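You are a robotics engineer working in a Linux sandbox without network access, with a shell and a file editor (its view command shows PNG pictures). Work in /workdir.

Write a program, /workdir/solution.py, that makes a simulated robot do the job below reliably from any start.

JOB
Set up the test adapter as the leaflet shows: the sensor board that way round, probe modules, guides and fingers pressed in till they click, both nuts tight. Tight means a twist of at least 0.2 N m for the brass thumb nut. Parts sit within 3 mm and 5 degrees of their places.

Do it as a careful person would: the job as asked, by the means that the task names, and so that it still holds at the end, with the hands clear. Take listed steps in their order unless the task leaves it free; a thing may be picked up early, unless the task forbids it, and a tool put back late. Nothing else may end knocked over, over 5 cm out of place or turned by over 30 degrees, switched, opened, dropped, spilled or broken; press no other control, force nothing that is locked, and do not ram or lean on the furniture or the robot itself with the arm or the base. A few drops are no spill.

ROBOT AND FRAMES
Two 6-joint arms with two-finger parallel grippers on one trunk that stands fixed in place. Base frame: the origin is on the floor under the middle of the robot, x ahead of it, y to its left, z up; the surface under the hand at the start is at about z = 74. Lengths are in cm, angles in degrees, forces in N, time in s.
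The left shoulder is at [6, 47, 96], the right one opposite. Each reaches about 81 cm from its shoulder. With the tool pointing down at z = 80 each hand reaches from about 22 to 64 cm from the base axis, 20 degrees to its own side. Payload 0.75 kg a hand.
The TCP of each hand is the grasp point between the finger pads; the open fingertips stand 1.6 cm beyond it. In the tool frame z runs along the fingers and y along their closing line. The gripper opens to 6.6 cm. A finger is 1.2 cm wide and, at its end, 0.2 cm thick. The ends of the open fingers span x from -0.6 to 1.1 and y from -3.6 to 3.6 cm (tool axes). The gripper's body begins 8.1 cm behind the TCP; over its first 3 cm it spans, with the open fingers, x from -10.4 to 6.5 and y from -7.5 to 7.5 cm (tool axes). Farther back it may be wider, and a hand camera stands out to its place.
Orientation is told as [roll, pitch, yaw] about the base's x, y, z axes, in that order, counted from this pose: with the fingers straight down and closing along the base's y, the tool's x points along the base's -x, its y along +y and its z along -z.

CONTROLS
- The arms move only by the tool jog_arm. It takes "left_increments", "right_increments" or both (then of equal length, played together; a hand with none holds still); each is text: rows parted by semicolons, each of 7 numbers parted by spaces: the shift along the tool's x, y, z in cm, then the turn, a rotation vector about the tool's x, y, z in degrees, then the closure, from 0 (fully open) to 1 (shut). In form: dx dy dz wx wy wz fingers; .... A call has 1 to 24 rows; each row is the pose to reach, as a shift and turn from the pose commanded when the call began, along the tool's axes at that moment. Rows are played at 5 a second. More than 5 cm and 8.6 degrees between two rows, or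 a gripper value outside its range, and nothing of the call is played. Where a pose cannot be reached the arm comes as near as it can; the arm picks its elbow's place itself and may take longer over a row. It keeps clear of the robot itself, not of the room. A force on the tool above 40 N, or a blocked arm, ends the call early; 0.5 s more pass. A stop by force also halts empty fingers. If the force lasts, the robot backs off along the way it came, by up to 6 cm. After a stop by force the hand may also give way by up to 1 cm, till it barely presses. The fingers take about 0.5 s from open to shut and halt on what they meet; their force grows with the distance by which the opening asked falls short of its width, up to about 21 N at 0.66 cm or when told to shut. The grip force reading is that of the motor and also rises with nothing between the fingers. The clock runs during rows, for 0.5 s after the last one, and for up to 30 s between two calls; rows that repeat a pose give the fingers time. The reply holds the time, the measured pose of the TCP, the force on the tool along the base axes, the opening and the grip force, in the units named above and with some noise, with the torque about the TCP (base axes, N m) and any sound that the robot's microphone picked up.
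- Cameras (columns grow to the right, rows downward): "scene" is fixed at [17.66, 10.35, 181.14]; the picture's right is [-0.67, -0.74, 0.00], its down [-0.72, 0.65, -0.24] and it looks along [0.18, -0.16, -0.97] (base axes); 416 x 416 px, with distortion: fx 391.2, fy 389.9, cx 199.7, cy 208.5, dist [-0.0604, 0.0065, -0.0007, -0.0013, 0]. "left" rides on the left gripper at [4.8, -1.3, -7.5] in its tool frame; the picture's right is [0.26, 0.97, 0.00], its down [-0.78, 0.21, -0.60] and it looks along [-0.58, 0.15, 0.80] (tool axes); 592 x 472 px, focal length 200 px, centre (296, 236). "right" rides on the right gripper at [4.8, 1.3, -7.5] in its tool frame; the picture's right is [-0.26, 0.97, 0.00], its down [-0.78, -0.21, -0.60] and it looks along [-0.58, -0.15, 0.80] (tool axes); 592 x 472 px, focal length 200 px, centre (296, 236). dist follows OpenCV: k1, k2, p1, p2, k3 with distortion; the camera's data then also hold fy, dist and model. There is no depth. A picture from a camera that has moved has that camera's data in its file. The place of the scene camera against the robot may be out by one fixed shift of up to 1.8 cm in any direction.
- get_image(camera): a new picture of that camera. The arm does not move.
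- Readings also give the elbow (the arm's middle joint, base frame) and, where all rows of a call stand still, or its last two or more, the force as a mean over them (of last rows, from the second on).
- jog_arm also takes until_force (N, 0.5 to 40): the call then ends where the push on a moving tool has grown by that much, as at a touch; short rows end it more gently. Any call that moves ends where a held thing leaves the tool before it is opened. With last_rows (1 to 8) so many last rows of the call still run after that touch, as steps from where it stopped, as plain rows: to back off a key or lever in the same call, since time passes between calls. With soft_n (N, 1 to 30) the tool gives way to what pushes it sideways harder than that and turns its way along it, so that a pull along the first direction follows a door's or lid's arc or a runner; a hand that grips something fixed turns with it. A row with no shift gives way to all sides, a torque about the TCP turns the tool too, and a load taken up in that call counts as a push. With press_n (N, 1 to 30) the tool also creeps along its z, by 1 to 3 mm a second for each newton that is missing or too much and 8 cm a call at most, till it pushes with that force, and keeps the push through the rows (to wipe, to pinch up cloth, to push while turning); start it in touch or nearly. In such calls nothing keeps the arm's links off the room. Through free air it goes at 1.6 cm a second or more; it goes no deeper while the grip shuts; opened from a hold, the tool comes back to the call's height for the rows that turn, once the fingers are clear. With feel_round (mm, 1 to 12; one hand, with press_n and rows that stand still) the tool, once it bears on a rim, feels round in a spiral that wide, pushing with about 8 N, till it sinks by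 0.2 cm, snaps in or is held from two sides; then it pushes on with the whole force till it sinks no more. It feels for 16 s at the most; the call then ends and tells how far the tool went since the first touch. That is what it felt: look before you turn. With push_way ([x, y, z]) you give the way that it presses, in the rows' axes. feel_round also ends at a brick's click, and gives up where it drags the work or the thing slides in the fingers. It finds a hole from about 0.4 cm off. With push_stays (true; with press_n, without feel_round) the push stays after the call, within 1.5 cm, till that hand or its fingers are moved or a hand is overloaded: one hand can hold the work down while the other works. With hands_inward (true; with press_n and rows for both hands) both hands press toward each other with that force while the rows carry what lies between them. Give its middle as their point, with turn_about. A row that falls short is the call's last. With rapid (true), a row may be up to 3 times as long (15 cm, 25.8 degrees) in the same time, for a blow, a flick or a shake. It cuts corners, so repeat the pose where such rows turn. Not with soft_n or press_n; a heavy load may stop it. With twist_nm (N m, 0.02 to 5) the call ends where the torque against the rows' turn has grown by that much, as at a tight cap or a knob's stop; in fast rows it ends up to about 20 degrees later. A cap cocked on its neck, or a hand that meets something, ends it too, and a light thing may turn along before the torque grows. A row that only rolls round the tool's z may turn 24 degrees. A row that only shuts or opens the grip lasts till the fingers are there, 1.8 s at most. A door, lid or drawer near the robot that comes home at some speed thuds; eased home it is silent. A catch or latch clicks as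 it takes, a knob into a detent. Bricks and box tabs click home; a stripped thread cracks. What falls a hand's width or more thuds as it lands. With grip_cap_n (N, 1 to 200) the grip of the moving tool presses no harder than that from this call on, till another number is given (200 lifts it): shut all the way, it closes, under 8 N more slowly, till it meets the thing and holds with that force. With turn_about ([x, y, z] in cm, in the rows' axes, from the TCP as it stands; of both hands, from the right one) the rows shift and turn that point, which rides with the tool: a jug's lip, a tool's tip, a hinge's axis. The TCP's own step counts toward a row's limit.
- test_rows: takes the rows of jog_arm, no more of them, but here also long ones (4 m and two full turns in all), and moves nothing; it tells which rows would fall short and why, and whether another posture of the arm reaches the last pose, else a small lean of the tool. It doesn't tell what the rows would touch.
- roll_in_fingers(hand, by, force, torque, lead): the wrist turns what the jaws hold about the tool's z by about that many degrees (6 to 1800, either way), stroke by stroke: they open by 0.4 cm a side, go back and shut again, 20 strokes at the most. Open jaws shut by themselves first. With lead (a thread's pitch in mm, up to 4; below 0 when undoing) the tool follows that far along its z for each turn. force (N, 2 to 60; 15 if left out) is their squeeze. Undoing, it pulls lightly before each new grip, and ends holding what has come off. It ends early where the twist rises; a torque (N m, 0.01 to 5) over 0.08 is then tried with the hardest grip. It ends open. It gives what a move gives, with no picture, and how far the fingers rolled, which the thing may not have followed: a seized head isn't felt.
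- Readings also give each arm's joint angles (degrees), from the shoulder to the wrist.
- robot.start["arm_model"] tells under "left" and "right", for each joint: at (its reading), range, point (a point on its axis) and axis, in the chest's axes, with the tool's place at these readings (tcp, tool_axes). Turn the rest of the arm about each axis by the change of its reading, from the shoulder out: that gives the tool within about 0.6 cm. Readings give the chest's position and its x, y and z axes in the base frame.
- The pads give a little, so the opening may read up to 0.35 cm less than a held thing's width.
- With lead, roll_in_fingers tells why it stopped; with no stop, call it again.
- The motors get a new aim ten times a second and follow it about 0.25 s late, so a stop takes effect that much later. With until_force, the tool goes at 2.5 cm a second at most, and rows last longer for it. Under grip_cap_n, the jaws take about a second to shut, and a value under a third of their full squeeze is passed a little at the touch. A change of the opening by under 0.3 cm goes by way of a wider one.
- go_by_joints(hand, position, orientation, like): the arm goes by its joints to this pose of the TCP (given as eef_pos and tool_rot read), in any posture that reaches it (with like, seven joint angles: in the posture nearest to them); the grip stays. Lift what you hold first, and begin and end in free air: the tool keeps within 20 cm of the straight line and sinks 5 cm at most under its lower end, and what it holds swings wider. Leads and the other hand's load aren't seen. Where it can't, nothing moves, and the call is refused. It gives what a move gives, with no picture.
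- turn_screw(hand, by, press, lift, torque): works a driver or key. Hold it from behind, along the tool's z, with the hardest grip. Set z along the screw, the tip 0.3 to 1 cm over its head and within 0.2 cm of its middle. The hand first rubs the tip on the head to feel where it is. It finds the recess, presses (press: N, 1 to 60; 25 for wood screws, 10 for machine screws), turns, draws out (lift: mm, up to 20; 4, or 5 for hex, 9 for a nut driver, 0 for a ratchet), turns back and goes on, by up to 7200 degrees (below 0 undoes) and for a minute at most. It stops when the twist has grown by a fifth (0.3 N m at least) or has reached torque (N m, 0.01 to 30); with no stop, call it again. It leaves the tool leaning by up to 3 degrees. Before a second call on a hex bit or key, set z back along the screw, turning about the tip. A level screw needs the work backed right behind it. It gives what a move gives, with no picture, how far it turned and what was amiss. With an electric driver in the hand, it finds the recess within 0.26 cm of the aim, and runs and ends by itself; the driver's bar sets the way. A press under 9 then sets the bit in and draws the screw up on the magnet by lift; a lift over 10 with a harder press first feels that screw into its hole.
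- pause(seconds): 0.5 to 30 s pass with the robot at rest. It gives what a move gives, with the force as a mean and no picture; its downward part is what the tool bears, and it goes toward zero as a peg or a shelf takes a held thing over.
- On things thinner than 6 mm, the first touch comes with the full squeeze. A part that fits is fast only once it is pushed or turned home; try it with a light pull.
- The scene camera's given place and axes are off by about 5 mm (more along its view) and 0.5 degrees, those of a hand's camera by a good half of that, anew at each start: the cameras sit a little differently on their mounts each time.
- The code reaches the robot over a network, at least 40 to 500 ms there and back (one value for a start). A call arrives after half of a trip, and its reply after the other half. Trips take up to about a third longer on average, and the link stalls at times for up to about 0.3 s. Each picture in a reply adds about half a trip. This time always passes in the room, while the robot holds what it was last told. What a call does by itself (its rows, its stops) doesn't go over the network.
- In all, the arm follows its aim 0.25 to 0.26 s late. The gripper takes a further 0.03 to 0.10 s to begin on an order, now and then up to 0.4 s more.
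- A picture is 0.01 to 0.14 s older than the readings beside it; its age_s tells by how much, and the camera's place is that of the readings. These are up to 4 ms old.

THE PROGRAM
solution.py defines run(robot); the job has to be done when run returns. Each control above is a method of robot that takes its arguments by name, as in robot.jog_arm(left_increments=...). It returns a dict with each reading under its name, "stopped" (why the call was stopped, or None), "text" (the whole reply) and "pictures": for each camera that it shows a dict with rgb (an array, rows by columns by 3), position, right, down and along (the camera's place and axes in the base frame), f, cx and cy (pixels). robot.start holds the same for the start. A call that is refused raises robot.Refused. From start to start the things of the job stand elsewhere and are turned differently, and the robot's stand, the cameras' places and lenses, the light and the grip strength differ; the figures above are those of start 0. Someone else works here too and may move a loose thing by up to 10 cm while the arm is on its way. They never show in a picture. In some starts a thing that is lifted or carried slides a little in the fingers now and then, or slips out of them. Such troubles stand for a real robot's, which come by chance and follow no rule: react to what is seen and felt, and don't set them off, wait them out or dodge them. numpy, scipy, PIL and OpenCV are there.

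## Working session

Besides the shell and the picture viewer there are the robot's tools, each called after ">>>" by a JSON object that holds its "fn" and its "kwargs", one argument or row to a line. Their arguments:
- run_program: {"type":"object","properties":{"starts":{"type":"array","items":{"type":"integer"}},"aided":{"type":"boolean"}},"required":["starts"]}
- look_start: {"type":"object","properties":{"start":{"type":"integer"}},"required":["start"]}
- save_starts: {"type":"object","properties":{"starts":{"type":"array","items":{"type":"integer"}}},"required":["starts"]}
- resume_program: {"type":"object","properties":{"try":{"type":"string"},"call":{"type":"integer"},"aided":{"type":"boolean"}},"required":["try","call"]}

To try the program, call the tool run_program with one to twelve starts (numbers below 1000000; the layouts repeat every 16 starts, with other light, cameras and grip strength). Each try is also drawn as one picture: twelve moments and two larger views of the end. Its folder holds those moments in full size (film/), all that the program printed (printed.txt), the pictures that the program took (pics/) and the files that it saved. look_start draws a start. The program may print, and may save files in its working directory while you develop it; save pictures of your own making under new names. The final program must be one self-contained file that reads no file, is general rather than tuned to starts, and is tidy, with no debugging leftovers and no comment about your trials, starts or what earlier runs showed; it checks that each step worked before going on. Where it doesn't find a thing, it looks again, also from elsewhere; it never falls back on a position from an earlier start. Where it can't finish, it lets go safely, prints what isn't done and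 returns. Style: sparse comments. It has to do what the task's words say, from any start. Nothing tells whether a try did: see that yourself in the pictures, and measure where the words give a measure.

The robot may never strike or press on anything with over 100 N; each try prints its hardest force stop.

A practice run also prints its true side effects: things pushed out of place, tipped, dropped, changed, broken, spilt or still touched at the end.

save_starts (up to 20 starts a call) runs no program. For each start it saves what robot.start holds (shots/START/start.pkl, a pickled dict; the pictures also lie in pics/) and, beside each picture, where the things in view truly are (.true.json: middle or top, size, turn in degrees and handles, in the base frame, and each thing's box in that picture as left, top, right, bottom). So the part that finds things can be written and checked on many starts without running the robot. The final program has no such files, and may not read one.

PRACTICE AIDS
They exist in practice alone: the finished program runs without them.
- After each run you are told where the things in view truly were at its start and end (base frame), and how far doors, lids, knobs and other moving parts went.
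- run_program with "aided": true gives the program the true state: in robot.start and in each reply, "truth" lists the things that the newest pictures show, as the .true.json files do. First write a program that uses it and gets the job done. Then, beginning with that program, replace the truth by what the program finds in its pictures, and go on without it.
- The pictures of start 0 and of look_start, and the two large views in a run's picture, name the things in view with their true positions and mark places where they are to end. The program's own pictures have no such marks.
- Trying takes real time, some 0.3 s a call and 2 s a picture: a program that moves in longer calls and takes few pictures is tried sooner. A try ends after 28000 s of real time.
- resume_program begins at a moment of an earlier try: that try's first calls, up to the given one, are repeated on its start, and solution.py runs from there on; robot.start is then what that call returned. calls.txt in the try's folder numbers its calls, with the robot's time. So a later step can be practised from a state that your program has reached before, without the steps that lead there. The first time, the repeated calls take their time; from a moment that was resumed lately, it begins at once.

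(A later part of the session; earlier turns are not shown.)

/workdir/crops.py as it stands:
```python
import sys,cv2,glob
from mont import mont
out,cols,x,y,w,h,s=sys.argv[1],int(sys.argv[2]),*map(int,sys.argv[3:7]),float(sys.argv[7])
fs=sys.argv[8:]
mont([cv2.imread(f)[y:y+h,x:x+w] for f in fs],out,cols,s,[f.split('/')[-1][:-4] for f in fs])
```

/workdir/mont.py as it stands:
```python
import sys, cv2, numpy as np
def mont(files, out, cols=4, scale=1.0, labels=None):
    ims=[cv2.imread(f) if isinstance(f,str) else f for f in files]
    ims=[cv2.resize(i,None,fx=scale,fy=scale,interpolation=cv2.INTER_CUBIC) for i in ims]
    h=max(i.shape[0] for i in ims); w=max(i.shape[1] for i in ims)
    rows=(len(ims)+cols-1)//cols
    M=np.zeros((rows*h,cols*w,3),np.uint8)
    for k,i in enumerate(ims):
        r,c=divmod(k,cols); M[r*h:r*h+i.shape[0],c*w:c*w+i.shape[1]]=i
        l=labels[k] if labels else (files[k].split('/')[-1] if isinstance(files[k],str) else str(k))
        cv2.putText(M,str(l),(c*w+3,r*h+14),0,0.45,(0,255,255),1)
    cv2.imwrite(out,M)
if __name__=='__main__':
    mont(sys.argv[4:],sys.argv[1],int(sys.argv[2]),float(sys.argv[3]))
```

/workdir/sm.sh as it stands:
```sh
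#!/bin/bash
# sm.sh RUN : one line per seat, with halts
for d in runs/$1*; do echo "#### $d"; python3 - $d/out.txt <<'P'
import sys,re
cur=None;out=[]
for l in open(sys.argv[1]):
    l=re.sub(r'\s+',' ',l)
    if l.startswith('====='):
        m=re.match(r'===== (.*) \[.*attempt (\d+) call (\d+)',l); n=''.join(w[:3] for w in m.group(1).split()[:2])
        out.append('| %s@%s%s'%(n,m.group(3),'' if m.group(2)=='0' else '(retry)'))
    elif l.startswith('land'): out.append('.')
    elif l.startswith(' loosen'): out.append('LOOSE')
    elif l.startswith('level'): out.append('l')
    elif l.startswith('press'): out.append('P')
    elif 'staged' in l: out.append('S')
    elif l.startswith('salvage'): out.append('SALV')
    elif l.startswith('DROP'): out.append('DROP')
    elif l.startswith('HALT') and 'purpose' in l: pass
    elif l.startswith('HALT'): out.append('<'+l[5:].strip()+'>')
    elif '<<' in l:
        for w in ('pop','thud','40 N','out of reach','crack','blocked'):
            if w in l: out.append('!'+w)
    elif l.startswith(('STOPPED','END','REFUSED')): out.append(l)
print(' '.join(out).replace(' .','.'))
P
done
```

>>> {"fn": "run_program", "kwargs": {
  "starts": [49,51,53,54,56,57,60,61,75,74,66,71],
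  "aided": true
}}

```text
start 49: the program ran to its end; ended at 3377 s after 1755 calls; force stops 0; side effects: none; picture: runs/054_start49/film.png
truly, at the start (base frame, cm): white board carrier middle [42.4, 26.4, 75.8], turned -72.0 degrees; green sensor board middle [50.8, 29.2, 76.0], turned -72.0 degrees; brown bridge bar middle [58.3, 31.7, 75.7], turned -72.0 degrees; short black sleeve middle [43.1, -0.3, 74.9], turned -94.0 degrees; tall silver sleeve middle [44.1, 4.3, 75.5], turned -103.0 degrees; short black sleeve middle [49.7, -2.2, 74.9], turned -84.0 degrees; tall silver sleeve middle [43.5, -12.8, 75.5], turned -51.0 degrees; red probe module middle [48.3, -26.5, 76.1], turned -124.0 degrees; blue probe module middle [42.9, -34.4, 76.1], turned -124.0 degrees; yellow probe module middle [53.1, -29.7, 76.1], turned -124.0 degrees; yellow probe module middle [50.4, -33.7, 76.1], turned -124.0 degrees; red probe module middle [45.6, -30.4, 76.1], turned -124.0 degrees; blue probe module middle [40.2, -38.4, 76.1], turned -124.0 degrees; black board guide middle [47.7, -37.7, 75.7], turned -124.0 degrees; brass thumb nut middle [64.0, -37.1, 74.7], turned -87.0 degrees; black board guide middle [44.9, -41.6, 75.7], turned -124.0 degrees
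truly, at the end (base frame, cm): white board carrier middle [58.5, -4.2, 78.6], turned 90.0 degrees; green sensor board middle [58.5, -4.1, 79.6], turned -90.0 degrees; brown bridge bar middle [58.5, -4.2, 82.3], turned 90.0 degrees; short black sleeve middle [58.5, 5.3, 77.1], turned -111.0 degrees; tall silver sleeve middle [58.5, 5.3, 80.3], turned -113.0 degrees; tall silver sleeve middle [58.5, -13.7, 80.3], turned -127.0 degrees; red probe module middle [58.5, 0.4, 77.2], turned -89.0 degrees; blue probe module middle [58.5, -1.4, 77.2], turned -89.0 degrees; black board guide middle [58.5, 2.7, 79.3], turned -90.0 degrees; brass thumb nut middle [58.5, 5.3, 83.5], turned -152.0 degrees; black board guide middle [58.5, -11.0, 79.3], turned -89.0 degrees; brass thumb nut middle [58.5, -13.7, 83.5], turned -117.0 degrees; white pressure finger middle [66.5, -9.7, 74.6], turned -69.0 degrees; white pressure finger middle [58.5, -8.4, 81.6], turned 79.0 degrees; orange pressure finger middle [58.6, -4.2, 82.3], turned -70.0 degrees; deep black tote middle [21.0, -86.9, 95.9], turned -90.0 degrees
sensor board: dropped on purpose
sensor board: the left arm was stopped on its way
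tall sleeve: dropped on purpose
tall sleeve: the tall sleeve is not on its seat
white finger: dropped on purpose
white finger: the white finger is not on its seat
white finger: the white finger is nowhere to be seen
white finger: the white finger is nowhere to be seen
white finger: the white finger is nowhere to be seen
white finger: the white finger is nowhere to be seen
white finger: the white finger is nowhere to be seen
white finger: the white finger is nowhere to be seen
white finger: the white finger is nowhere to be seen
white finger: dropped on purpose

start 51: the program ran to its end; ended at 1991 s after 1036 calls; force stops 0; side effects: none; picture: runs/054_start51/film.png
truly, at the start (base frame, cm): white board carrier middle [47.9, 32.5, 75.8], turned -107.0 degrees; green sensor board middle [56.3, 29.9, 76.0], turned -107.0 degrees; brown bridge bar middle [63.9, 27.6, 75.7], turned -107.0 degrees; short black sleeve middle [42.8, -10.3, 74.9], turned -90.0 degrees; tall silver sleeve middle [50.6, -0.1, 75.5], turned -89.0 degrees; short black sleeve middle [44.1, -3.5, 74.9], turned -127.0 degrees; tall silver sleeve middle [39.4, -6.0, 75.5], turned -61.0 degrees; red probe module middle [45.5, -27.3, 76.1], turned -94.0 degrees; blue probe module middle [44.8, -36.9, 76.1], turned -94.0 degrees; yellow probe module middle [51.2, -27.7, 76.1], turned -94.0 degrees; yellow probe module middle [50.9, -32.5, 76.1], turned -94.0 degrees; red probe module middle [45.1, -32.1, 76.1], turned -94.0 degrees; blue probe module middle [44.4, -41.6, 76.1], turned -94.0 degrees; black board guide middle [50.6, -37.3, 75.7], turned -94.0 degrees; brass thumb nut middle [70.6, -35.9, 74.7], turned -65.0 degrees; black board guide middle [50.2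, -42.0, 75.7], turned -94.0 degrees
truly, at the end (base frame, cm): white board carrier middle [58.5, -4.2, 78.6], turned -90.0 degrees; green sensor board middle [58.5, -4.1, 79.6], turned -90.0 degrees; brown bridge bar middle [58.5, -4.3, 82.3], turned 90.0 degrees; tall silver sleeve middle [58.6, 5.3, 80.3], turned -89.0 degrees; black board guide middle [58.5, 2.7, 79.3], turned -91.0 degrees; brass thumb nut middle [58.5, 5.3, 83.5], turned -92.0 degrees; brass thumb nut middle [58.5, -13.7, 83.5], turned -58.0 degrees; white pressure finger middle [58.5, -0.1, 81.6], turned -62.0 degrees; white pressure finger middle [58.5, -8.5, 81.6], turned -54.0 degrees; orange pressure finger middle [72.3, -16.3, 74.8], turned -77.0 degrees; deep black tote middle [21.0, -86.9, 95.9], turned -90.0 degrees; parts holder middle [47.7, -34.9, 74.6], turned -92.0 degrees
short sleeve: the short sleeve is not where it was
bar: dropped on purpose
nut: dropped on purpose
white finger: dropped on purpose
orange finger: dropped on purpose
orange finger: no grip gets at the orange finger
orange finger: no grip gets at the orange finger
orange finger: the grip on the orange finger went wrong
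orange finger: no grip gets at the orange finger
orange finger: the grip on the orange finger went wrong
orange finger: no grip gets at the orange finger
orange finger: the grip on the orange finger went wrong
orange finger: no grip gets at the orange finger

start 53: the program ran to its end; ended at 3306 s after 1598 calls; force stops 0; side effects: none; picture: runs/054_start53/film.png
truly, at the start (base frame, cm): white board carrier middle [42.9, 24.2, 75.8], turned -97.0 degrees; green sensor board middle [51.7, 23.2, 76.0], turned -97.0 degrees; brown bridge bar middle [59.5, 22.2, 75.7], turned -97.0 degrees; short black sleeve middle [49.5, 0.9, 74.9], turned -66.0 degrees; tall silver sleeve middle [51.5, 9.3, 75.5], turned -123.0 degrees; short black sleeve middle [45.2, -0.1, 74.9], turned -88.0 degrees; tall silver sleeve middle [46.7, -13.0, 75.5], turned -58.0 degrees; red probe module middle [43.8, -21.7, 76.1], turned -119.0 degrees; blue probe module middle [39.1, -30.1, 76.1], turned -119.0 degrees; yellow probe module middle [48.9, -24.5, 76.1], turned -119.0 degrees; yellow probe module middle [46.5, -28.7, 76.1], turned -119.0 degrees; red probe module middle [41.5, -25.9, 76.1], turned -119.0 degrees; blue probe module middle [36.8, -34.3, 76.1], turned -119.0 degrees; black board guide middle [44.2, -32.9, 75.7], turned -119.0 degrees; brass thumb nut middle [67.5, -37.2, 74.7], turned -120.0 degrees; black board guide middle [41.8, -37.1, 75.7], turned -119.0 degrees
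truly, at the end (base frame, cm): white board carrier middle [58.5, -4.2, 78.6], turned -90.0 degrees; green sensor board middle [58.5, -4.1, 79.6], turned -90.0 degrees; brown bridge bar middle [58.5, -4.3, 82.3], turned -90.0 degrees; short black sleeve middle [58.5, 5.3, 77.1], turned -67.0 degrees; tall silver sleeve middle [58.5, 5.3, 80.3], turned -123.0 degrees; tall silver sleeve middle [58.5, -13.7, 80.3], turned -79.0 degrees; red probe module middle [58.5, 0.5, 77.2], turned -88.0 degrees; yellow probe module middle [58.5, -3.3, 77.1], turned -90.0 degrees; black board guide middle [58.5, 2.7, 79.3], turned -90.0 degrees; brass thumb nut middle [58.5, 5.3, 83.5], turned -151.0 degrees; black board guide middle [58.5, -11.0, 79.3], turned -89.0 degrees; brass thumb nut middle [58.5, -13.7, 83.5], turned -104.0 degrees; white pressure finger middle [66.9, -20.1, 74.6], turned 158.0 degrees; white pressure finger middle [58.5, -8.5, 81.6], turned -77.0 degrees; orange pressure finger middle [58.5, -4.3, 82.4], turned -46.0 degrees; deep black tote middle [21.0, -86.9, 95.9], turned -90.0 degrees
red probe module: the red probe module has slid round in the fingers
red probe module: the red probe module has slid round in the fingers
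sensor board: dropped on purpose
tall sleeve: dropped on purpose
white finger: dropped on purpose
white finger: the white finger is nowhere to be seen
white finger: the white finger is nowhere to be seen
white finger: the white finger is nowhere to be seen
white finger: the white finger is nowhere to be seen
white finger: the white finger is nowhere to be seen
white finger: the white finger is nowhere to be seen
white finger: the white finger is nowhere to be seen
white finger: the white finger is nowhere to be seen
orange finger: dropped on purpose

start 54: the program ran to its end; ended at 2015 s after 1082 calls; force stops 1, the hardest at 40 N; side effects: none; picture: runs/054_start54/film.png
truly, at the start (base frame, cm): white board carrier middle [54.4, 28.7, 75.8], turned -88.0 degrees; green sensor board middle [63.2, 29.1, 76.0], turned -88.0 degrees; brown bridge bar middle [71.1, 29.4, 75.7], turned -88.0 degrees; short black sleeve middle [43.3, 1.5, 74.9], turned -115.0 degrees; tall silver sleeve middle [48.4, 6.7, 75.5], turned -58.0 degrees; short black sleeve middle [50.4, -2.1, 74.9], turned -51.0 degrees; tall silver sleeve middle [39.5, -4.7, 75.5], turned -86.0 degrees; red probe module middle [44.0, -22.3, 76.1], turned -73.0 degrees; blue probe module middle [46.7, -31.5, 76.1], turned -73.0 degrees; yellow probe module middle [49.5, -20.6, 76.1], turned -73.0 degrees; yellow probe module middle [50.9, -25.2, 76.1], turned -73.0 degrees; red probe module middle [45.3, -26.9, 76.1], turned -73.0 degrees; blue probe module middle [48.1, -36.1, 76.1], turned -73.0 degrees; black board guide middle [52.3, -29.8, 75.7], turned -73.0 degrees; brass thumb nut middle [73.4, -33.7, 74.7], turned -104.0 degrees; black board guide middle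 [53.6, -34.4, 75.7], turned -73.0 degrees
truly, at the end (base frame, cm): white board carrier middle [58.5, -4.2, 78.6], turned -90.0 degrees; green sensor board middle [58.5, -4.2, 79.6], turned -90.0 degrees; brown bridge bar middle [71.1, 29.4, 75.7], turned -88.0 degrees; tall silver sleeve middle [48.4, 6.7, 75.5], turned -58.0 degrees; tall silver sleeve middle [57.0, -13.1, 80.3], turned -121.0 degrees; black board guide middle [58.5, 2.7, 79.3], turned -91.0 degrees; brass thumb nut middle [73.4, -33.7, 74.7], turned -104.0 degrees; black board guide middle [58.5, -11.0, 79.3], turned -89.0 degrees; brass thumb nut middle [51.8, -48.3, 74.7], turned -86.0 degrees; white pressure finger middle [65.7, -19.9, 77.1], turned -107.0 degrees; white pressure finger middle [64.4, -24.2, 77.1], turned -107.0 degrees; orange pressure finger middle [63.0, -28.5, 77.8], turned -107.0 degrees; deep black tote middle [21.0, -86.9, 95.9], turned -90.0 degrees; parts holder middle [48.7, -28.6, 74.6], turned -74.0 degrees
guide: dropped on purpose
guide: dropped on purpose
tall sleeve: dropped on purpose
tall sleeve: the tall sleeve is not on its seat
tall sleeve: the grip on the tall sleeve went wrong
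tall sleeve: the tall sleeve is not where it was
tall sleeve: the grip on the tall sleeve went wrong
tall sleeve: the grip on the tall sleeve went wrong
tall sleeve: the grip on the tall sleeve went wrong
tall sleeve: the right arm was stopped on its way
tall sleeve: no grip gets at the tall sleeve
STOPPED the tall sleeve could not be fitted

start 56: the program ran to its end; ended at 2558 s after 1208 calls; force stops 1, the hardest at 40 N; side effects: none; picture: runs/054_start56/film.png
truly, at the start (base frame, cm): white board carrier middle [45.9, 32.0, 75.8], turned -125.0 degrees; green sensor board middle [53.1, 27.0, 76.0], turned -125.0 degrees; brown bridge bar middle [59.6, 22.4, 75.7], turned -125.0 degrees; short black sleeve middle [44.8, -13.1, 74.9], turned -98.0 degrees; tall silver sleeve middle [42.3, -3.4, 75.5], turned -66.0 degrees; short black sleeve middle [52.0, -18.1, 74.9], turned -71.0 degrees; tall silver sleeve middle [46.8, -18.6, 75.5], turned -64.0 degrees; red probe module middle [43.2, -25.3, 76.1], turned -115.0 degrees; blue probe module middle [39.1, -33.9, 76.1], turned -115.0 degrees; yellow probe module middle [48.5, -27.7, 76.1], turned -115.0 degrees; yellow probe module middle [46.4, -32.1, 76.1], turned -115.0 degrees; red probe module middle [41.2, -29.6, 76.1], turned -115.0 degrees; blue probe module middle [37.1, -38.3, 76.1], turned -115.0 degrees; black board guide middle [44.4, -36.4, 75.7], turned -115.0 degrees; brass thumb nut middle [69.8, -42.1, 74.7], turned -65.0 degrees; black board guide middle [42.3, -40.8, 75.7], turned -115.0 degrees
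truly, at the end (base frame, cm): white board carrier middle [58.4, -4.2, 78.6], turned -90.0 degrees; green sensor board middle [53.1, 27.0, 76.0], turned -125.0 degrees; brown bridge bar middle [59.6, 22.4, 75.7], turned -125.0 degrees; short black sleeve middle [58.5, 5.3, 77.1], turned -58.0 degrees; tall silver sleeve middle [42.3, -3.4, 75.5], turned -66.0 degrees; tall silver sleeve middle [46.8, -18.6, 75.5], turned -64.0 degrees; red probe module middle [58.5, 0.4, 77.2], turned 91.0 degrees; blue probe module middle [58.5, -1.4, 77.2], turned -89.0 degrees; yellow probe module middle [58.5, -3.2, 77.1], turned 90.0 degrees; yellow probe module middle [58.5, -5.2, 77.1], turned -90.0 degrees; red probe module middle [58.5, -7.1, 77.1], turned -91.0 degrees; blue probe module middle [58.4, -9.0, 77.1], turned -90.0 degrees; black board guide middle [43.9, -31.1, 76.3], turned -111.0 degrees; brass thumb nut middle [69.8, -42.1, 74.7], turned -65.0 degrees; black board guide middle [58.4, -11.1, 79.3], turned -89.0 degrees; brass thumb nut middle [54.5, -42.8, 74.7], turned -108.0 degrees
red probe module: the red probe module does not go home
red probe module: the red probe module has turned too far in the fingers
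red probe module: the red probe module does not sit right
red probe module: the red probe module has turned too far in the fingers
guide: dropped on purpose
guide: the right arm was stopped while it pushed
guide: the right arm was stopped while it pushed
guide: dropped on purpose
guide: no grip gets at the guide
guide: the guide is nowhere to be seen
guide: the guide is nowhere to be seen
guide: the guide is nowhere to be seen
guide: the guide is nowhere to be seen
guide: the guide is nowhere to be seen
guide: the guide is nowhere to be seen
guide: no grip gets at the guide
STOPPED the guide could not be fitted

start 57: the program ran to its end; ended at 3745 s after 1654 calls; force stops 0; side effects: none; picture: runs/054_start57/film.png
truly, at the start (base frame, cm): white board carrier middle [49.2, 18.5, 75.8], turned -74.0 degrees; green sensor board middle [57.7, 20.8, 76.0], turned -74.0 degrees; brown bridge bar middle [65.3, 22.9, 75.7], turned -74.0 degrees; short black sleeve middle [45.5, -11.3, 74.9], turned -73.0 degrees; tall silver sleeve middle [51.2, 2.8, 75.5], turned -90.0 degrees; short black sleeve middle [46.0, 3.4, 74.9], turned -55.0 degrees; tall silver sleeve middle [56.6, -21.1, 75.5], turned -76.0 degrees; red probe module middle [42.8, -20.1, 76.1], turned -124.0 degrees; blue probe module middle [37.4, -28.0, 76.1], turned -124.0 degrees; yellow probe module middle [47.6, -23.4, 76.1], turned -124.0 degrees; yellow probe module middle [44.9, -27.3, 76.1], turned -124.0 degrees; red probe module middle [40.1, -24.1, 76.1], turned -124.0 degrees; blue probe module middle [34.7, -32.0, 76.1], turned -124.0 degrees; black board guide middle [42.2, -31.3, 75.7], turned -124.0 degrees; brass thumb nut middle [56.7, -30.8, 74.7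], turned -78.0 degrees; black board guide middle [39.5, -35.3, 75.7], turned -124.0 degrees
truly, at the end (base frame, cm): white board carrier middle [58.5, -4.2, 78.6], turned -90.0 degrees; green sensor board middle [58.5, -4.2, 79.6], turned -90.0 degrees; brown bridge bar middle [58.5, -4.2, 82.3], turned -90.0 degrees; tall silver sleeve middle [58.5, 5.3, 80.3], turned -119.0 degrees; short black sleeve middle [58.5, 5.3, 77.1], turned -45.0 degrees; tall silver sleeve middle [58.5, -13.7, 80.3], turned -79.0 degrees; red probe module middle [58.5, 0.5, 77.1], turned -89.0 degrees; yellow probe module middle [58.4, -3.3, 77.2], turned -90.0 degrees; yellow probe module middle [58.4, -5.2, 77.1], turned -90.0 degrees; black board guide middle [58.5, 2.6, 79.3], turned -91.0 degrees; brass thumb nut middle [58.5, 5.3, 83.5], turned -53.0 degrees; black board guide middle [58.5, -11.1, 79.3], turned 90.0 degrees; brass thumb nut middle [58.5, -13.7, 83.5], turned -68.0 degrees; white pressure finger middle [71.8, -11.6, 74.8], turned -106.0 degrees; white pressure finger middle [58.5, -8.4, 81.6], turned -93.0 degrees; orange pressure finger middle [58.5, -4.2, 82.4], turned -72.0 degrees
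sensor board: dropped on purpose
tall sleeve: dropped on purpose
tall sleeve: the tall sleeve is not on its seat
bar: the bar needs another grip
nut: the right arm was stopped on its way
white finger: dropped on purpose
white finger: no grip gets at the white finger
white finger: no grip gets at the white finger
white finger: the white finger is nowhere to be seen
white finger: the white finger is nowhere to be seen
white finger: the white finger is nowhere to be seen
white finger: the white finger is nowhere to be seen
white finger: the white finger is nowhere to be seen
white finger: the white finger is nowhere to be seen
white finger: dropped on purpose

start 60: the program ran to its end; ended at 283 s after 112 calls; force stops 0; side effects: none; picture: runs/054_start60/film.png
truly, at the start (base frame, cm): white board carrier middle [38.4, 23.4, 75.8], turned -65.0 degrees; green sensor board middle [46.4, 27.2, 76.0], turned -65.0 degrees; brown bridge bar middle [53.6, 30.5, 75.7], turned -65.0 degrees; short black sleeve middle [50.5, -7.0, 74.9], turned -94.0 degrees; tall silver sleeve middle [41.5, 5.5, 75.5], turned -73.0 degrees; short black sleeve middle [50.5, 0.3, 74.9], turned -66.0 degrees; tall silver sleeve middle [39.4, -1.7, 75.5], turned -80.0 degrees; red probe module middle [35.7, -24.6, 76.1], turned -68.0 degrees; blue probe module middle [39.3, -33.5, 76.1], turned -68.0 degrees; yellow probe module middle [41.1, -22.5, 76.1], turned -68.0 degrees; yellow probe module middle [42.9, -26.9, 76.1], turned -68.0 degrees; red probe module middle [37.5, -29.1, 76.1], turned -68.0 degrees; blue probe module middle [41.1, -38.0, 76.1], turned -68.0 degrees; black board guide middle [44.7, -31.4, 75.7], turned -68.0 degrees; brass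 thumb nut middle [75.7, -38.4, 74.7], turned -122.0 degrees; black board guide middle [46.4, -35.8, 75.7], turned -68.0 degrees
truly, at the end (base frame, cm): white board carrier middle [38.4, 23.4, 75.8], turned -65.0 degrees; green sensor board middle [46.4, 27.2, 76.0], turned -65.0 degrees; brown bridge bar middle [53.6, 30.5, 75.7], turned -65.0 degrees; short black sleeve middle [50.5, -7.0, 74.9], turned -94.0 degrees; short black sleeve middle [50.5, 0.3, 74.9], turned -66.0 degrees; red probe module middle [35.7, -24.6, 76.1], turned -68.0 degrees; blue probe module middle [39.3, -33.5, 76.1], turned -68.0 degrees; yellow probe module middle [41.1, -22.5, 76.1], turned -68.0 degrees; yellow probe module middle [42.9, -26.9, 76.1], turned -68.0 degrees; red probe module middle [37.5, -29.1, 76.1], turned -68.0 degrees; blue probe module middle [41.1, -38.0, 76.1], turned -68.0 degrees; black board guide middle [44.7, -31.4, 75.7], turned -68.0 degrees; brass thumb nut middle [75.7, -38.4, 74.7], turned -122.0 degrees; black board guide middle [46.4, -35.8, 75.7], turned -68.0 degrees; brass thumb nut middle [61.0, -42.9, 74.7], turned -95.0 degrees; white pressure finger middle [67.2, -18.2, 77.1], turned -107.0 degrees
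STOPPED not found: bar

start 61: the program ran to its end; ended at 2574 s after 1255 calls; force stops 0; side effects: none; picture: runs/054_start61/film.png
truly, at the start (base frame, cm): white board carrier middle [47.3, 30.6, 75.8], turned -94.0 degrees; green sensor board middle [56.1, 30.0, 76.0], turned -94.0 degrees; brown bridge bar middle [64.0, 29.5, 75.7], turned -94.0 degrees; short black sleeve middle [46.4, 1.1, 74.9], turned -56.0 degrees; tall silver sleeve middle [46.2, 8.4, 75.5], turned -90.0 degrees; short black sleeve middle [48.1, -3.9, 74.9], turned -117.0 degrees; tall silver sleeve middle [50.1, -12.1, 75.5], turned -126.0 degrees; red probe module middle [34.1, -28.4, 76.1], turned -55.0 degrees; blue probe module middle [39.6, -36.2, 76.1], turned -55.0 degrees; yellow probe module middle [38.8, -25.0, 76.1], turned -55.0 degrees; yellow probe module middle [41.6, -28.9, 76.1], turned -55.0 degrees; red probe module middle [36.8, -32.3, 76.1], turned -55.0 degrees; blue probe module middle [42.4, -40.1, 76.1], turned -55.0 degrees; black board guide middle [44.4, -32.8, 75.7], turned -55.0 degrees; brass thumb nut middle [63.6, -37.7, 74.7], turned -86.0 degrees; black board guide middle [47.1, -36.8, 75.7], turned -55.0 degrees
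truly, at the end (base frame, cm): white board carrier middle [58.5, -4.2, 78.6], turned -90.0 degrees; green sensor board middle [58.5, -4.3, 79.6], turned -90.0 degrees; brown bridge bar middle [58.5, -4.2, 82.3], turned 90.0 degrees; tall silver sleeve middle [58.5, 5.3, 80.3], turned -89.0 degrees; black board guide middle [58.5, 2.6, 79.3], turned -91.0 degrees; brass thumb nut middle [58.5, 5.3, 83.5], turned -99.0 degrees; brass thumb nut middle [58.5, -13.7, 83.5], turned -91.0 degrees; white pressure finger middle [58.5, 0.0, 81.6], turned -70.0 degrees; white pressure finger middle [58.5, -8.4, 81.6], turned -63.0 degrees; orange pressure finger middle [58.5, -4.2, 82.3], turned -54.0 degrees; deep black tote middle [21.0, -86.9, 95.9], turned -90.0 degrees; parts holder middle [40.5, -32.6, 74.6], turned -53.0 degrees
guide: dropped on purpose
guide: dropped on purpose
tall sleeve: dropped on purpose
nut: dropped on purpose
nut: dropped on purpose
nut: the nut is not where it was
nut: the grip on the nut went wrong
nut: the nut is nowhere to be seen
nut: the nut is not on its seat

start 75: the program ran to its end; ended at 3064 s after 1622 calls; force stops 0; side effects: none; picture: runs/054_start75/film.png
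truly, at the start (base frame, cm): white board carrier middle [36.2, 28.9, 75.8], turned -109.0 degrees; green sensor board middle [44.6, 26.1, 76.0], turned -109.0 degrees; brown bridge bar middle [52.1, 23.6, 75.7], turned -109.0 degrees; short black sleeve middle [47.1, -0.1, 74.9], turned -64.0 degrees; tall silver sleeve middle [49.7, 7.3, 75.5], turned -88.0 degrees; short black sleeve middle [47.8, -12.5, 74.9], turned -126.0 degrees; tall silver sleeve middle [42.3, -14.1, 75.5], turned -114.0 degrees; red probe module middle [43.9, -28.4, 76.1], turned -75.0 degrees; blue probe module middle [46.5, -37.6, 76.1], turned -75.0 degrees; yellow probe module middle [49.5, -26.8, 76.1], turned -75.0 degrees; yellow probe module middle [50.8, -31.5, 76.1], turned -75.0 degrees; red probe module middle [45.2, -33.0, 76.1], turned -75.0 degrees; blue probe module middle [47.7, -42.2, 76.1], turned -75.0 degrees; black board guide middle [52.1, -36.1, 75.7], turned -75.0 degrees; brass thumb nut middle [69.5, -37.9, 74.7], turned -86.0 degrees; black board guide middle [53.3, -40.7, 75.7], turned -75.0 degrees
truly, at the end (base frame, cm): white board carrier middle [58.5, -4.2, 78.6], turned -90.0 degrees; green sensor board middle [58.5, -4.2, 79.6], turned -90.0 degrees; brown bridge bar middle [58.5, -4.3, 82.3], turned -90.0 degrees; tall silver sleeve middle [58.6, 5.2, 80.3], turned -87.0 degrees; black board guide middle [58.5, 2.7, 79.3], turned -92.0 degrees; brass thumb nut middle [58.5, 5.2, 83.5], turned 26.0 degrees; brass thumb nut middle [58.5, -13.7, 83.5], turned -37.0 degrees; white pressure finger middle [60.8, -19.4, 77.1], turned -90.0 degrees; white pressure finger middle [60.8, -23.9, 77.1], turned -90.0 degrees; orange pressure finger middle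 [60.8, -28.4, 77.8], turned -90.0 degrees; deep black tote middle [21.0, -86.9, 95.9], turned -90.0 degrees; parts holder middle [48.4, -34.6, 74.6], turned -75.0 degrees; plate rest middle [44.3, 26.2, 74.6], turned -109.0 degrees
tall sleeve: dropped on purpose
tall sleeve: the tall sleeve is not where it was
tall sleeve: dropped on purpose
nut: the nut has left the fingers
nut: the right arm was stopped on its way
nut: the nut has turned too far in the fingers
nut: the nut does not get tight
nut: the nut does not get tight
nut: the nut does not get tight
nut: the nut does not get tight
nut: the nut does not get tight
nut: the nut does not get tight
STOPPED the nut could not be fitted

start 74: the program ran to its end; ended at 2025 s after 1133 calls; force stops 3, the hardest at 48 N; side effects: none; picture: runs/054_start74/film.png
truly, at the start (base frame, cm): white board carrier middle [39.8, 25.3, 75.8], turned -84.0 degrees; green sensor board middle [48.6, 26.2, 76.0], turned -84.0 degrees; brown bridge bar middle [56.4, 27.0, 75.7], turned -84.0 degrees; short black sleeve middle [53.6, 11.4, 74.9], turned -74.0 degrees; tall silver sleeve middle [46.6, 8.5, 75.5], turned -115.0 degrees; short black sleeve middle [54.2, -18.9, 74.9], turned -79.0 degrees; tall silver sleeve middle [51.4, -1.8, 75.5], turned -90.0 degrees; red probe module middle [37.3, -28.1, 76.1], turned -59.0 degrees; blue probe module middle [42.1, -36.4, 76.1], turned -59.0 degrees; yellow probe module middle [42.3, -25.2, 76.1], turned -59.0 degrees; yellow probe module middle [44.7, -29.3, 76.1], turned -59.0 degrees; red probe module middle [39.7, -32.3, 76.1], turned -59.0 degrees; blue probe module middle [44.6, -40.5, 76.1], turned -59.0 degrees; black board guide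 middle [47.1, -33.4, 75.7], turned -59.0 degrees; brass thumb nut middle [75.1, -31.2, 74.7], turned -112.0 degrees; black board guide middle [49.6, -37.6, 75.7], turned -59.0 degrees
truly, at the end (base frame, cm): white board carrier middle [58.5, -4.2, 78.6], turned 90.0 degrees; green sensor board middle [48.6, 26.2, 76.0], turned -84.0 degrees; brown bridge bar middle [56.4, 27.0, 75.7], turned -84.0 degrees; tall silver sleeve middle [46.6, 8.5, 75.5], turned -115.0 degrees; tall silver sleeve middle [51.4, -1.8, 75.5], turned -90.0 degrees; red probe module middle [58.4, 0.5, 77.2], turned 90.0 degrees; blue probe module middle [58.5, -1.3, 77.1], turned 92.0 degrees; yellow probe module middle [58.5, -3.3, 77.1], turned -90.0 degrees; yellow probe module middle [58.5, -5.2, 77.1], turned -91.0 degrees; red probe module middle [58.5, -7.1, 77.1], turned -90.0 degrees; blue probe module middle [58.4, -9.0, 77.2], turned -90.0 degrees; black board guide middle [47.1, -33.2, 75.7], turned -55.0 degrees; brass thumb nut middle [75.1, -31.2, 74.7], turned -112.0 degrees; black board guide middle [57.8, -11.6, 79.9], turned 90.0 degrees; brass thumb nut middle [58.9, -44.8, 74.7], turned -87.0 degrees; white pressure finger middle [61.8, -22.0, 77.1], turned -68.0 degrees
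red probe module: the red probe module has slid round in the fingers
guide: dropped on purpose
guide: the guide does not go into its hole
guide: the guide has turned too far in the fingers
guide: the guide does not go into its hole
guide: the guide does not go into its hole
guide: the guide does not go into its hole
guide: the guide has turned too far in the fingers
guide: the guide has turned too far in the fingers
guide: the guide has turned too far in the fingers
STOPPED the guide could not be fitted

start 66: the program ran to its end; ended at 3074 s after 1471 calls; force stops 4, the hardest at 40 N; side effects: none; picture: runs/054_start66/film.png
truly, at the start (base frame, cm): white board carrier middle [39.7, 23.4, 75.8], turned -61.0 degrees; green sensor board middle [47.4, 27.7, 76.0], turned -61.0 degrees; brown bridge bar middle [54.3, 31.6, 75.7], turned -61.0 degrees; short black sleeve middle [49.9, -11.7, 74.9], turned -71.0 degrees; tall silver sleeve middle [40.1, -2.9, 75.5], turned -79.0 degrees; short black sleeve middle [45.7, 6.2, 74.9], turned -89.0 degrees; tall silver sleeve middle [57.3, -20.7, 75.5], turned -90.0 degrees; red probe module middle [39.8, -21.6, 76.1], turned -111.0 degrees; blue probe module middle [36.4, -30.6, 76.1], turned -111.0 degrees; yellow probe module middle [45.2, -23.6, 76.1], turned -111.0 degrees; yellow probe module middle [43.5, -28.1, 76.1], turned -111.0 degrees; red probe module middle [38.1, -26.1, 76.1], turned -111.0 degrees; blue probe module middle [34.7, -35.1, 76.1], turned -111.0 degrees; black board guide middle [41.8, -32.6, 75.7], turned -111.0 degrees; brass thumb nut middle [55.5, -31.5, 74.7], turned -77.0 degrees; black board guide middle [40.2, -37.1, 75.7], turned -111.0 degrees
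truly, at the end (base frame, cm): white board carrier middle [58.5, -4.2, 78.6], turned 90.0 degrees; green sensor board middle [58.5, -4.2, 79.6], turned -89.0 degrees; brown bridge bar middle [58.5, -4.3, 82.3], turned 90.0 degrees; tall silver sleeve middle [58.5, 5.3, 80.3], turned -67.0 degrees; short black sleeve middle [58.5, 5.3, 77.1], turned -76.0 degrees; tall silver sleeve middle [58.5, -13.7, 80.3], turned -88.0 degrees; red probe module middle [58.5, 0.4, 77.2], turned 92.0 degrees; blue probe module middle [58.5, -1.4, 77.1], turned -88.0 degrees; yellow probe module middle [58.5, -5.2, 77.1], turned 91.0 degrees; black board guide middle [58.5, 2.7, 79.3], turned -90.0 degrees; brass thumb nut middle [58.5, 5.3, 83.5], turned -99.0 degrees; black board guide middle [58.5, -11.0, 79.3], turned -89.0 degrees; brass thumb nut middle [58.5, -13.7, 83.5], turned -112.0 degrees; white pressure finger middle [70.2, 0.1, 74.6], turned 79.0 degrees; white pressure finger middle [58.5, -8.5, 81.6], turned -78.0 degrees; orange pressure finger middle [58.5, -4.3, 82.3], turned -73.0 degrees
red probe module: the right arm was stopped on its way
sensor board: dropped on purpose
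white finger: dropped on purpose
white finger: the white finger is not on its seat
white finger: no grip gets at the white finger
white finger: no grip gets at the white finger
white finger: the right arm was stopped on its way
white finger: the right arm was stopped on its way
white finger: the white finger is nowhere to be seen
white finger: the right arm was stopped on its way
white finger: the right arm was stopped on its way

start 71: the program ran to its end; ended at 2276 s after 986 calls; force stops 0; side effects: none; picture: runs/054_start71/film.png
truly, at the start (base frame, cm): white board carrier middle [59.2, 24.3, 75.8], turned -57.0 degrees; green sensor board middle [66.6, 29.1, 76.0], turned -57.0 degrees; brown bridge bar middle [73.2, 33.5, 75.7], turned -57.0 degrees; short black sleeve middle [49.4, -11.5, 74.9], turned -115.0 degrees; tall silver sleeve middle [42.0, -9.0, 75.5], turned -129.0 degrees; short black sleeve middle [49.2, 5.7, 74.9], turned -91.0 degrees; tall silver sleeve middle [48.4, -18.0, 75.5], turned -55.0 degrees; red probe module middle [46.9, -23.5, 76.1], turned -127.0 degrees; blue probe module middle [41.2, -31.2, 76.1], turned -127.0 degrees; yellow probe module middle [51.6, -26.9, 76.1], turned -127.0 degrees; yellow probe module middle [48.7, -30.8, 76.1], turned -127.0 degrees; red probe module middle [44.1, -27.3, 76.1], turned -127.0 degrees; blue probe module middle [38.3, -35.0, 76.1], turned -127.0 degrees; black board guide middle [45.8, -34.6, 75.7], turned -127.0 degrees; brass thumb nut middle [58.8, -27.4, 74.7], turned -125.0 degrees; black board guide middle [43.0, -38.5, 75.7], turned -127.0 degrees
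truly, at the end (base frame, cm): white board carrier middle [58.4, -4.3, 78.6], turned -90.0 degrees; green sensor board middle [66.6, 29.1, 76.0], turned -57.0 degrees; brown bridge bar middle [73.2, 33.5, 75.7], turned -57.0 degrees; tall silver sleeve middle [42.0, -9.0, 75.5], turned -129.0 degrees; tall silver sleeve middle [48.4, -18.0, 75.5], turned -55.0 degrees; red probe module middle [58.4, 0.5, 77.2], turned -89.0 degrees; blue probe module middle [58.5, -1.4, 77.1], turned -88.0 degrees; yellow probe module middle [58.5, -3.2, 77.2], turned -90.0 degrees; yellow probe module middle [58.5, -5.1, 77.1], turned -91.0 degrees; red probe module middle [58.5, -7.0, 77.2], turned -90.0 degrees; blue probe module middle [58.4, -9.0, 77.2], turned -90.0 degrees; black board guide middle [44.4, -31.8, 76.3], turned -120.0 degrees; brass thumb nut middle [58.8, -27.4, 74.7], turned -125.0 degrees; black board guide middle [58.4, -11.1, 79.3], turned 90.0 degrees; brass thumb nut middle [50.5, -45.9, 74.7], turned -59.0 degrees; white pressure finger middle [66.4, -19.0, 77.1], turned -87.0 degrees
guide: dropped on purpose
guide: the guide is nowhere to be seen
guide: the guide is nowhere to be seen
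guide: the guide is nowhere to be seen
guide: the guide is nowhere to be seen
guide: the guide is nowhere to be seen
guide: the guide is nowhere to be seen
guide: the guide is nowhere to be seen
guide: the guide is not where it was
STOPPED the guide could not be fitted
```

```bash
cd /workdir; ./sm.sh 054 | sed 's/(retry)//g' | cut -c1-900 | sed 's/| redpro.*| car@/| car@/'
```

```text
#### runs/054_start49
| car@277. l | gui@307. | gui@338. | senboa@370 DROP !thud | senboa@390 <the left arm was stopped on its way> | senboa@406 S. | talsle@460 DROP | talsle@472 <the tall sleeve is not on its seat> | talsle@475 S. | talsle@552. | bar@583 S.. l P P P | nut@699. | nut@841. | whifin@1022 DROP | whifin@1036 <the white finger is not on its seat> | whifin@1039 <the white finger is nowhere to be seen> | whifin@1121 <the white finger is nowhere to be seen> | whifin@1206 <the white finger is nowhere to be seen> | whifin@1290 <the white finger is nowhere to be seen> | whifin@1369 <the white finger is nowhere to be seen> | whifin@1451 <the white finger is nowhere to be seen> | whifin@1535 <the white finger is nowhere to be seen> STOPPED the white finger could not be fitted  | orafin@1619. | whif
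#### runs/054_start51
| car@262. l | gui@295.. | gui@334 S. | senboa@376. | talsle@402. | talsle@425. | bar@453 S DROP | bar@467 S. l | nut@518. | nut@634 DROP | nut@649. | whifin@813 DROP | whifin@826 P | orafin@842 DROP !thud | orafin@854 <no grip gets at the orange finger> | orafin@862 <no grip gets at the orange finger> | orafin@870 SALV <the grip on the orange finger went wrong> | orafin@885 <no grip gets at the orange finger> | orafin@893 SALV <the grip on the orange finger went wrong> | orafin@914 <no grip gets at the orange finger> | orafin@934 SALV <the grip on the orange finger went wrong> | orafin@973 <no grip gets at the orange finger> STOPPED the orange finger could not be fitted  | whifin@1008. END calls 1036 
#### runs/054_start53
| car@317. l | gui@350. | gui@377 S. | senboa@420 DROP | senboa@434. | talsle@464 DROP | talsle@478. | talsle@510. | bar@535. l | nut@560. | nut@698. | whifin@849 DROP | whifin@862 <the white finger is nowhere to be seen> | whifin@940 <the white finger is nowhere to be seen> | whifin@1019 <the white finger is nowhere to be seen> | whifin@1101 <the white finger is nowhere to be seen> | whifin@1177 <the white finger is nowhere to be seen> | whifin@1253 <the white finger is nowhere to be seen> | whifin@1332 <the white finger is nowhere to be seen> | whifin@1411 <the white finger is nowhere to be seen> STOPPED the white finger could not be fitted  | orafi
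#### runs/054_start54
| car@286. l | gui@315 DROP !thud | gui@334. | gui@365 S DROP | gui@377. | senboa@410. | talsle@439 DROP | talsle@453 <the tall sleeve is not on its seat> | talsle@456 <the grip on the tall sleeve went wrong> | talsle@552 S <the tall sleeve is not where it was> | talsle@642 SALV <the grip on the tall sleeve went wrong> | talsle@731 SALV <the grip on the tall sleeve went wrong> | talsle@823 SALV <the grip on the tall sleeve went wrong> | talsle@914 !40 N <the right arm was stopped on its way> | talsle@992 <no grip gets at the tall sleeve> STOPPED the tall sleeve could not be fitted  END calls 1082 
#### runs/054_start56
| car@370. l | gui@406 DROP | gui@424 !out of reach <the right arm was stopped while it pushed> | gui@493 !out of reach <the right arm was stopped while it pushed> | gui@502 SALV. | gui@552 S DROP | gui@564 <no grip gets at the guide> | gui@651 <the guide is nowhere to be seen> | gui@727 <the guide is nowhere to be seen> | gui@804 <the guide is nowhere to be seen> | gui@883 <the guide is nowhere to be seen> | gui@959 <the guide is nowhere to be seen> | gui@1042 <the guide is nowhere to be seen> | gui@1125 <no grip gets at the gui
#### runs/054_start57
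| car@270. l | gui@301. | gui@330 S. | senboa@378 S DROP | senboa@392 S. | talsle@441. | talsle@465 DROP | talsle@479 <the tall sleeve is not on its seat> | talsle@482. | bar@594 S <the bar needs another grip> | bar@599 S. l | nut@646. | nut@770 !out of reach <the right arm was stopped on its way> | nut@782. | whifin@961 DROP | whifin@979 <no grip gets at the white finger> | whifin@1058 <no grip gets at the white finger> | whifin@1132 <the white finger is nowhere to be seen> | whifin@1208 <the white finger is nowhere to be seen> | whifin@1287 <the white finger is nowhere to be seen> | whifin@1363 <the white finger is nowhere to be seen> | whifin@1436 <the white finger is nowhere to be seen> | whifin@1512 <the white finger is nowhere to be seen> STOPPED the white finger could not b
#### runs/054_start60
STOPPED not found: bar  END calls 112 
#### runs/054_start61
| car@277. l | gui@310 DROP !thud | gui@325 S. | gui@390 S DROP | gui@404. | senboa@439. | talsle@467. | talsle@495 DROP | talsle@508. | bar@544 S.... l l | nut@622 DROP | nut@637. | nut@755 DROP | nut@771 S <the nut is not where it was> | nut@797 SALV <the grip on the nut went wrong> | nut@824 <the nut is nowhere to be seen> | nut@878 SALV S. <the nut is not on its seat> | nut@968 S. | whifin@1156. | orafin@1186. LOOSE | whifin@1229. END calls 1255 
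#### runs/054_start66
| car@316. l | gui@348. | gui@374 S. | senboa@417 DROP | senboa@431. | talsle@466. | talsle@492. | bar@518 S. l | nut@563. | nut@679. | whifin@850 DROP | whifin@863 <the white finger is not on its seat> | whifin@866 <no grip gets at the white finger> | whifin@874 <no grip gets at the white finger> | whifin@959 !40 N <the right arm was stopped on its way> | whifin@1049 !40 N <the right arm was stopped on its way> | whifin@1135 <the white finger is nowhere to be seen> | whifin@1218 !40 N <the right arm was stopped on its way> | whifin@1306 !40 N <the right arm was stopped on its way> STOPPED the white finger could not be fitted  | orafin@1398. LOOSE | whifin@1439. END calls 1471 
#### runs/054_start71
| car@283. l | gui@314. | gui@346 S DROP | gui@362 <the guide is nowhere to be seen> | gui@438 <the guide is nowhere to be seen> | gui@512 <the guide is nowhere to be seen> | gui@592 <the guide is nowhere to be seen> | gui@669 <the guide is nowhere to be seen> | gui@743 <the guide is nowhere to be seen> | gui@823 <the guide is nowhere to be seen> | gui@900 S <the guide is not where it was> STOPPED the guide could not be fitted  END calls 986 
#### runs/054_start74
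| car@315. l l l | gui@353 DROP | gui@371 S.......... <the guide does not go into its hole> | gui@561 <the guide has turned too far in the fingers> | gui@584.......... <the guide does not go into its hole> | gui@689.......... <the guide does not go into its hole> | gui@818.......... <the guide does not go into its hole> | gui@947..... <the guide has turned too far in the fingers> | gui@1007 <the guide has turned too far in the fingers> | gui@1031........ <the guide has turned too far in the fingers> STOPPED the guide could not be fitted  !40 N !40 N END calls 1133 
#### runs/054_start75
| car@284. l | gui@311. | gui@338 S. | senboa@384 !pop. | secgui@410 P | secgui@420 P | talsle@434 DROP | talsle@446 <the tall sleeve is not where it was> | talsle@457. | talsle@500 DROP | talsle@515. | bar@551. l | nut@580. | nut@709 <the nut has left the fingers> | nut@720 <the right arm was stopped on its way> | nut@722. <the nut has turned too far in the fingers> | nut@755 S. <the nut does not get tight> | nut@951 <the nut does not get tight> | nut@1084 <the nut does not get tight> | nut@1217 <the nut does not get tight> | nut@1348 <the nut does not get tight> | nut@1483 <the nut does not get tight> STOPPED the nut could not be fitted  END calls 1622 
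```

```bash
cd /workdir; grep -n "^scene\|^found\|cand bar\|leaflet" runs/054_start60/out.txt | head -40 | cut -c1-160; python3 crops.py v/a.png 2 0 0 832 832 0.8 runs/054_start60/s/000_scene.jpg runs/054_start61/s/000_scene.jpg
```

```text
5:found base [59.8  -5.28 76.2 ] -0.6
19:leaflet 0.96 0.83
20:found leaflet [69.44  8.35 74.01] -3.2
21:scene tray ['0.88', '0.88', '0.87', '0.82', '0.82']
22:found tray [50.2 34.5 74. ] 27.9
24:scene finger stand ['0.86', '0.81', '0.77', '0.76']
25:found finger stand [ 64.12 -19.92  74.  ] -17.4
27:scene carrier []
28:scene sensor board ['0.60']
29:scene bar []
30:scene nut ['0.94', '0.94', '0.81', '0.79', '0.75']
31:found nut [ 75.4  -37.78  74.  ] 0.0
32:scene nut ['0.94', '0.81', '0.79', '0.75']
33:found nut [ 60.7  -42.21  74.  ] 0.0
58:found carrier [38.36 23.34 75.22] 25.2
67:found sensor board [46.35 27.11 75.19] 25.2
94:found short sleeve [50.44  0.16 74.  ] 0.0
106:found tall sleeve [39.31 -1.8  73.99] 0.0
115:found tall sleeve [41.34  5.4  74.  ] 0.0
123:found short sleeve [50.36 -7.14 74.  ] -0.0
```

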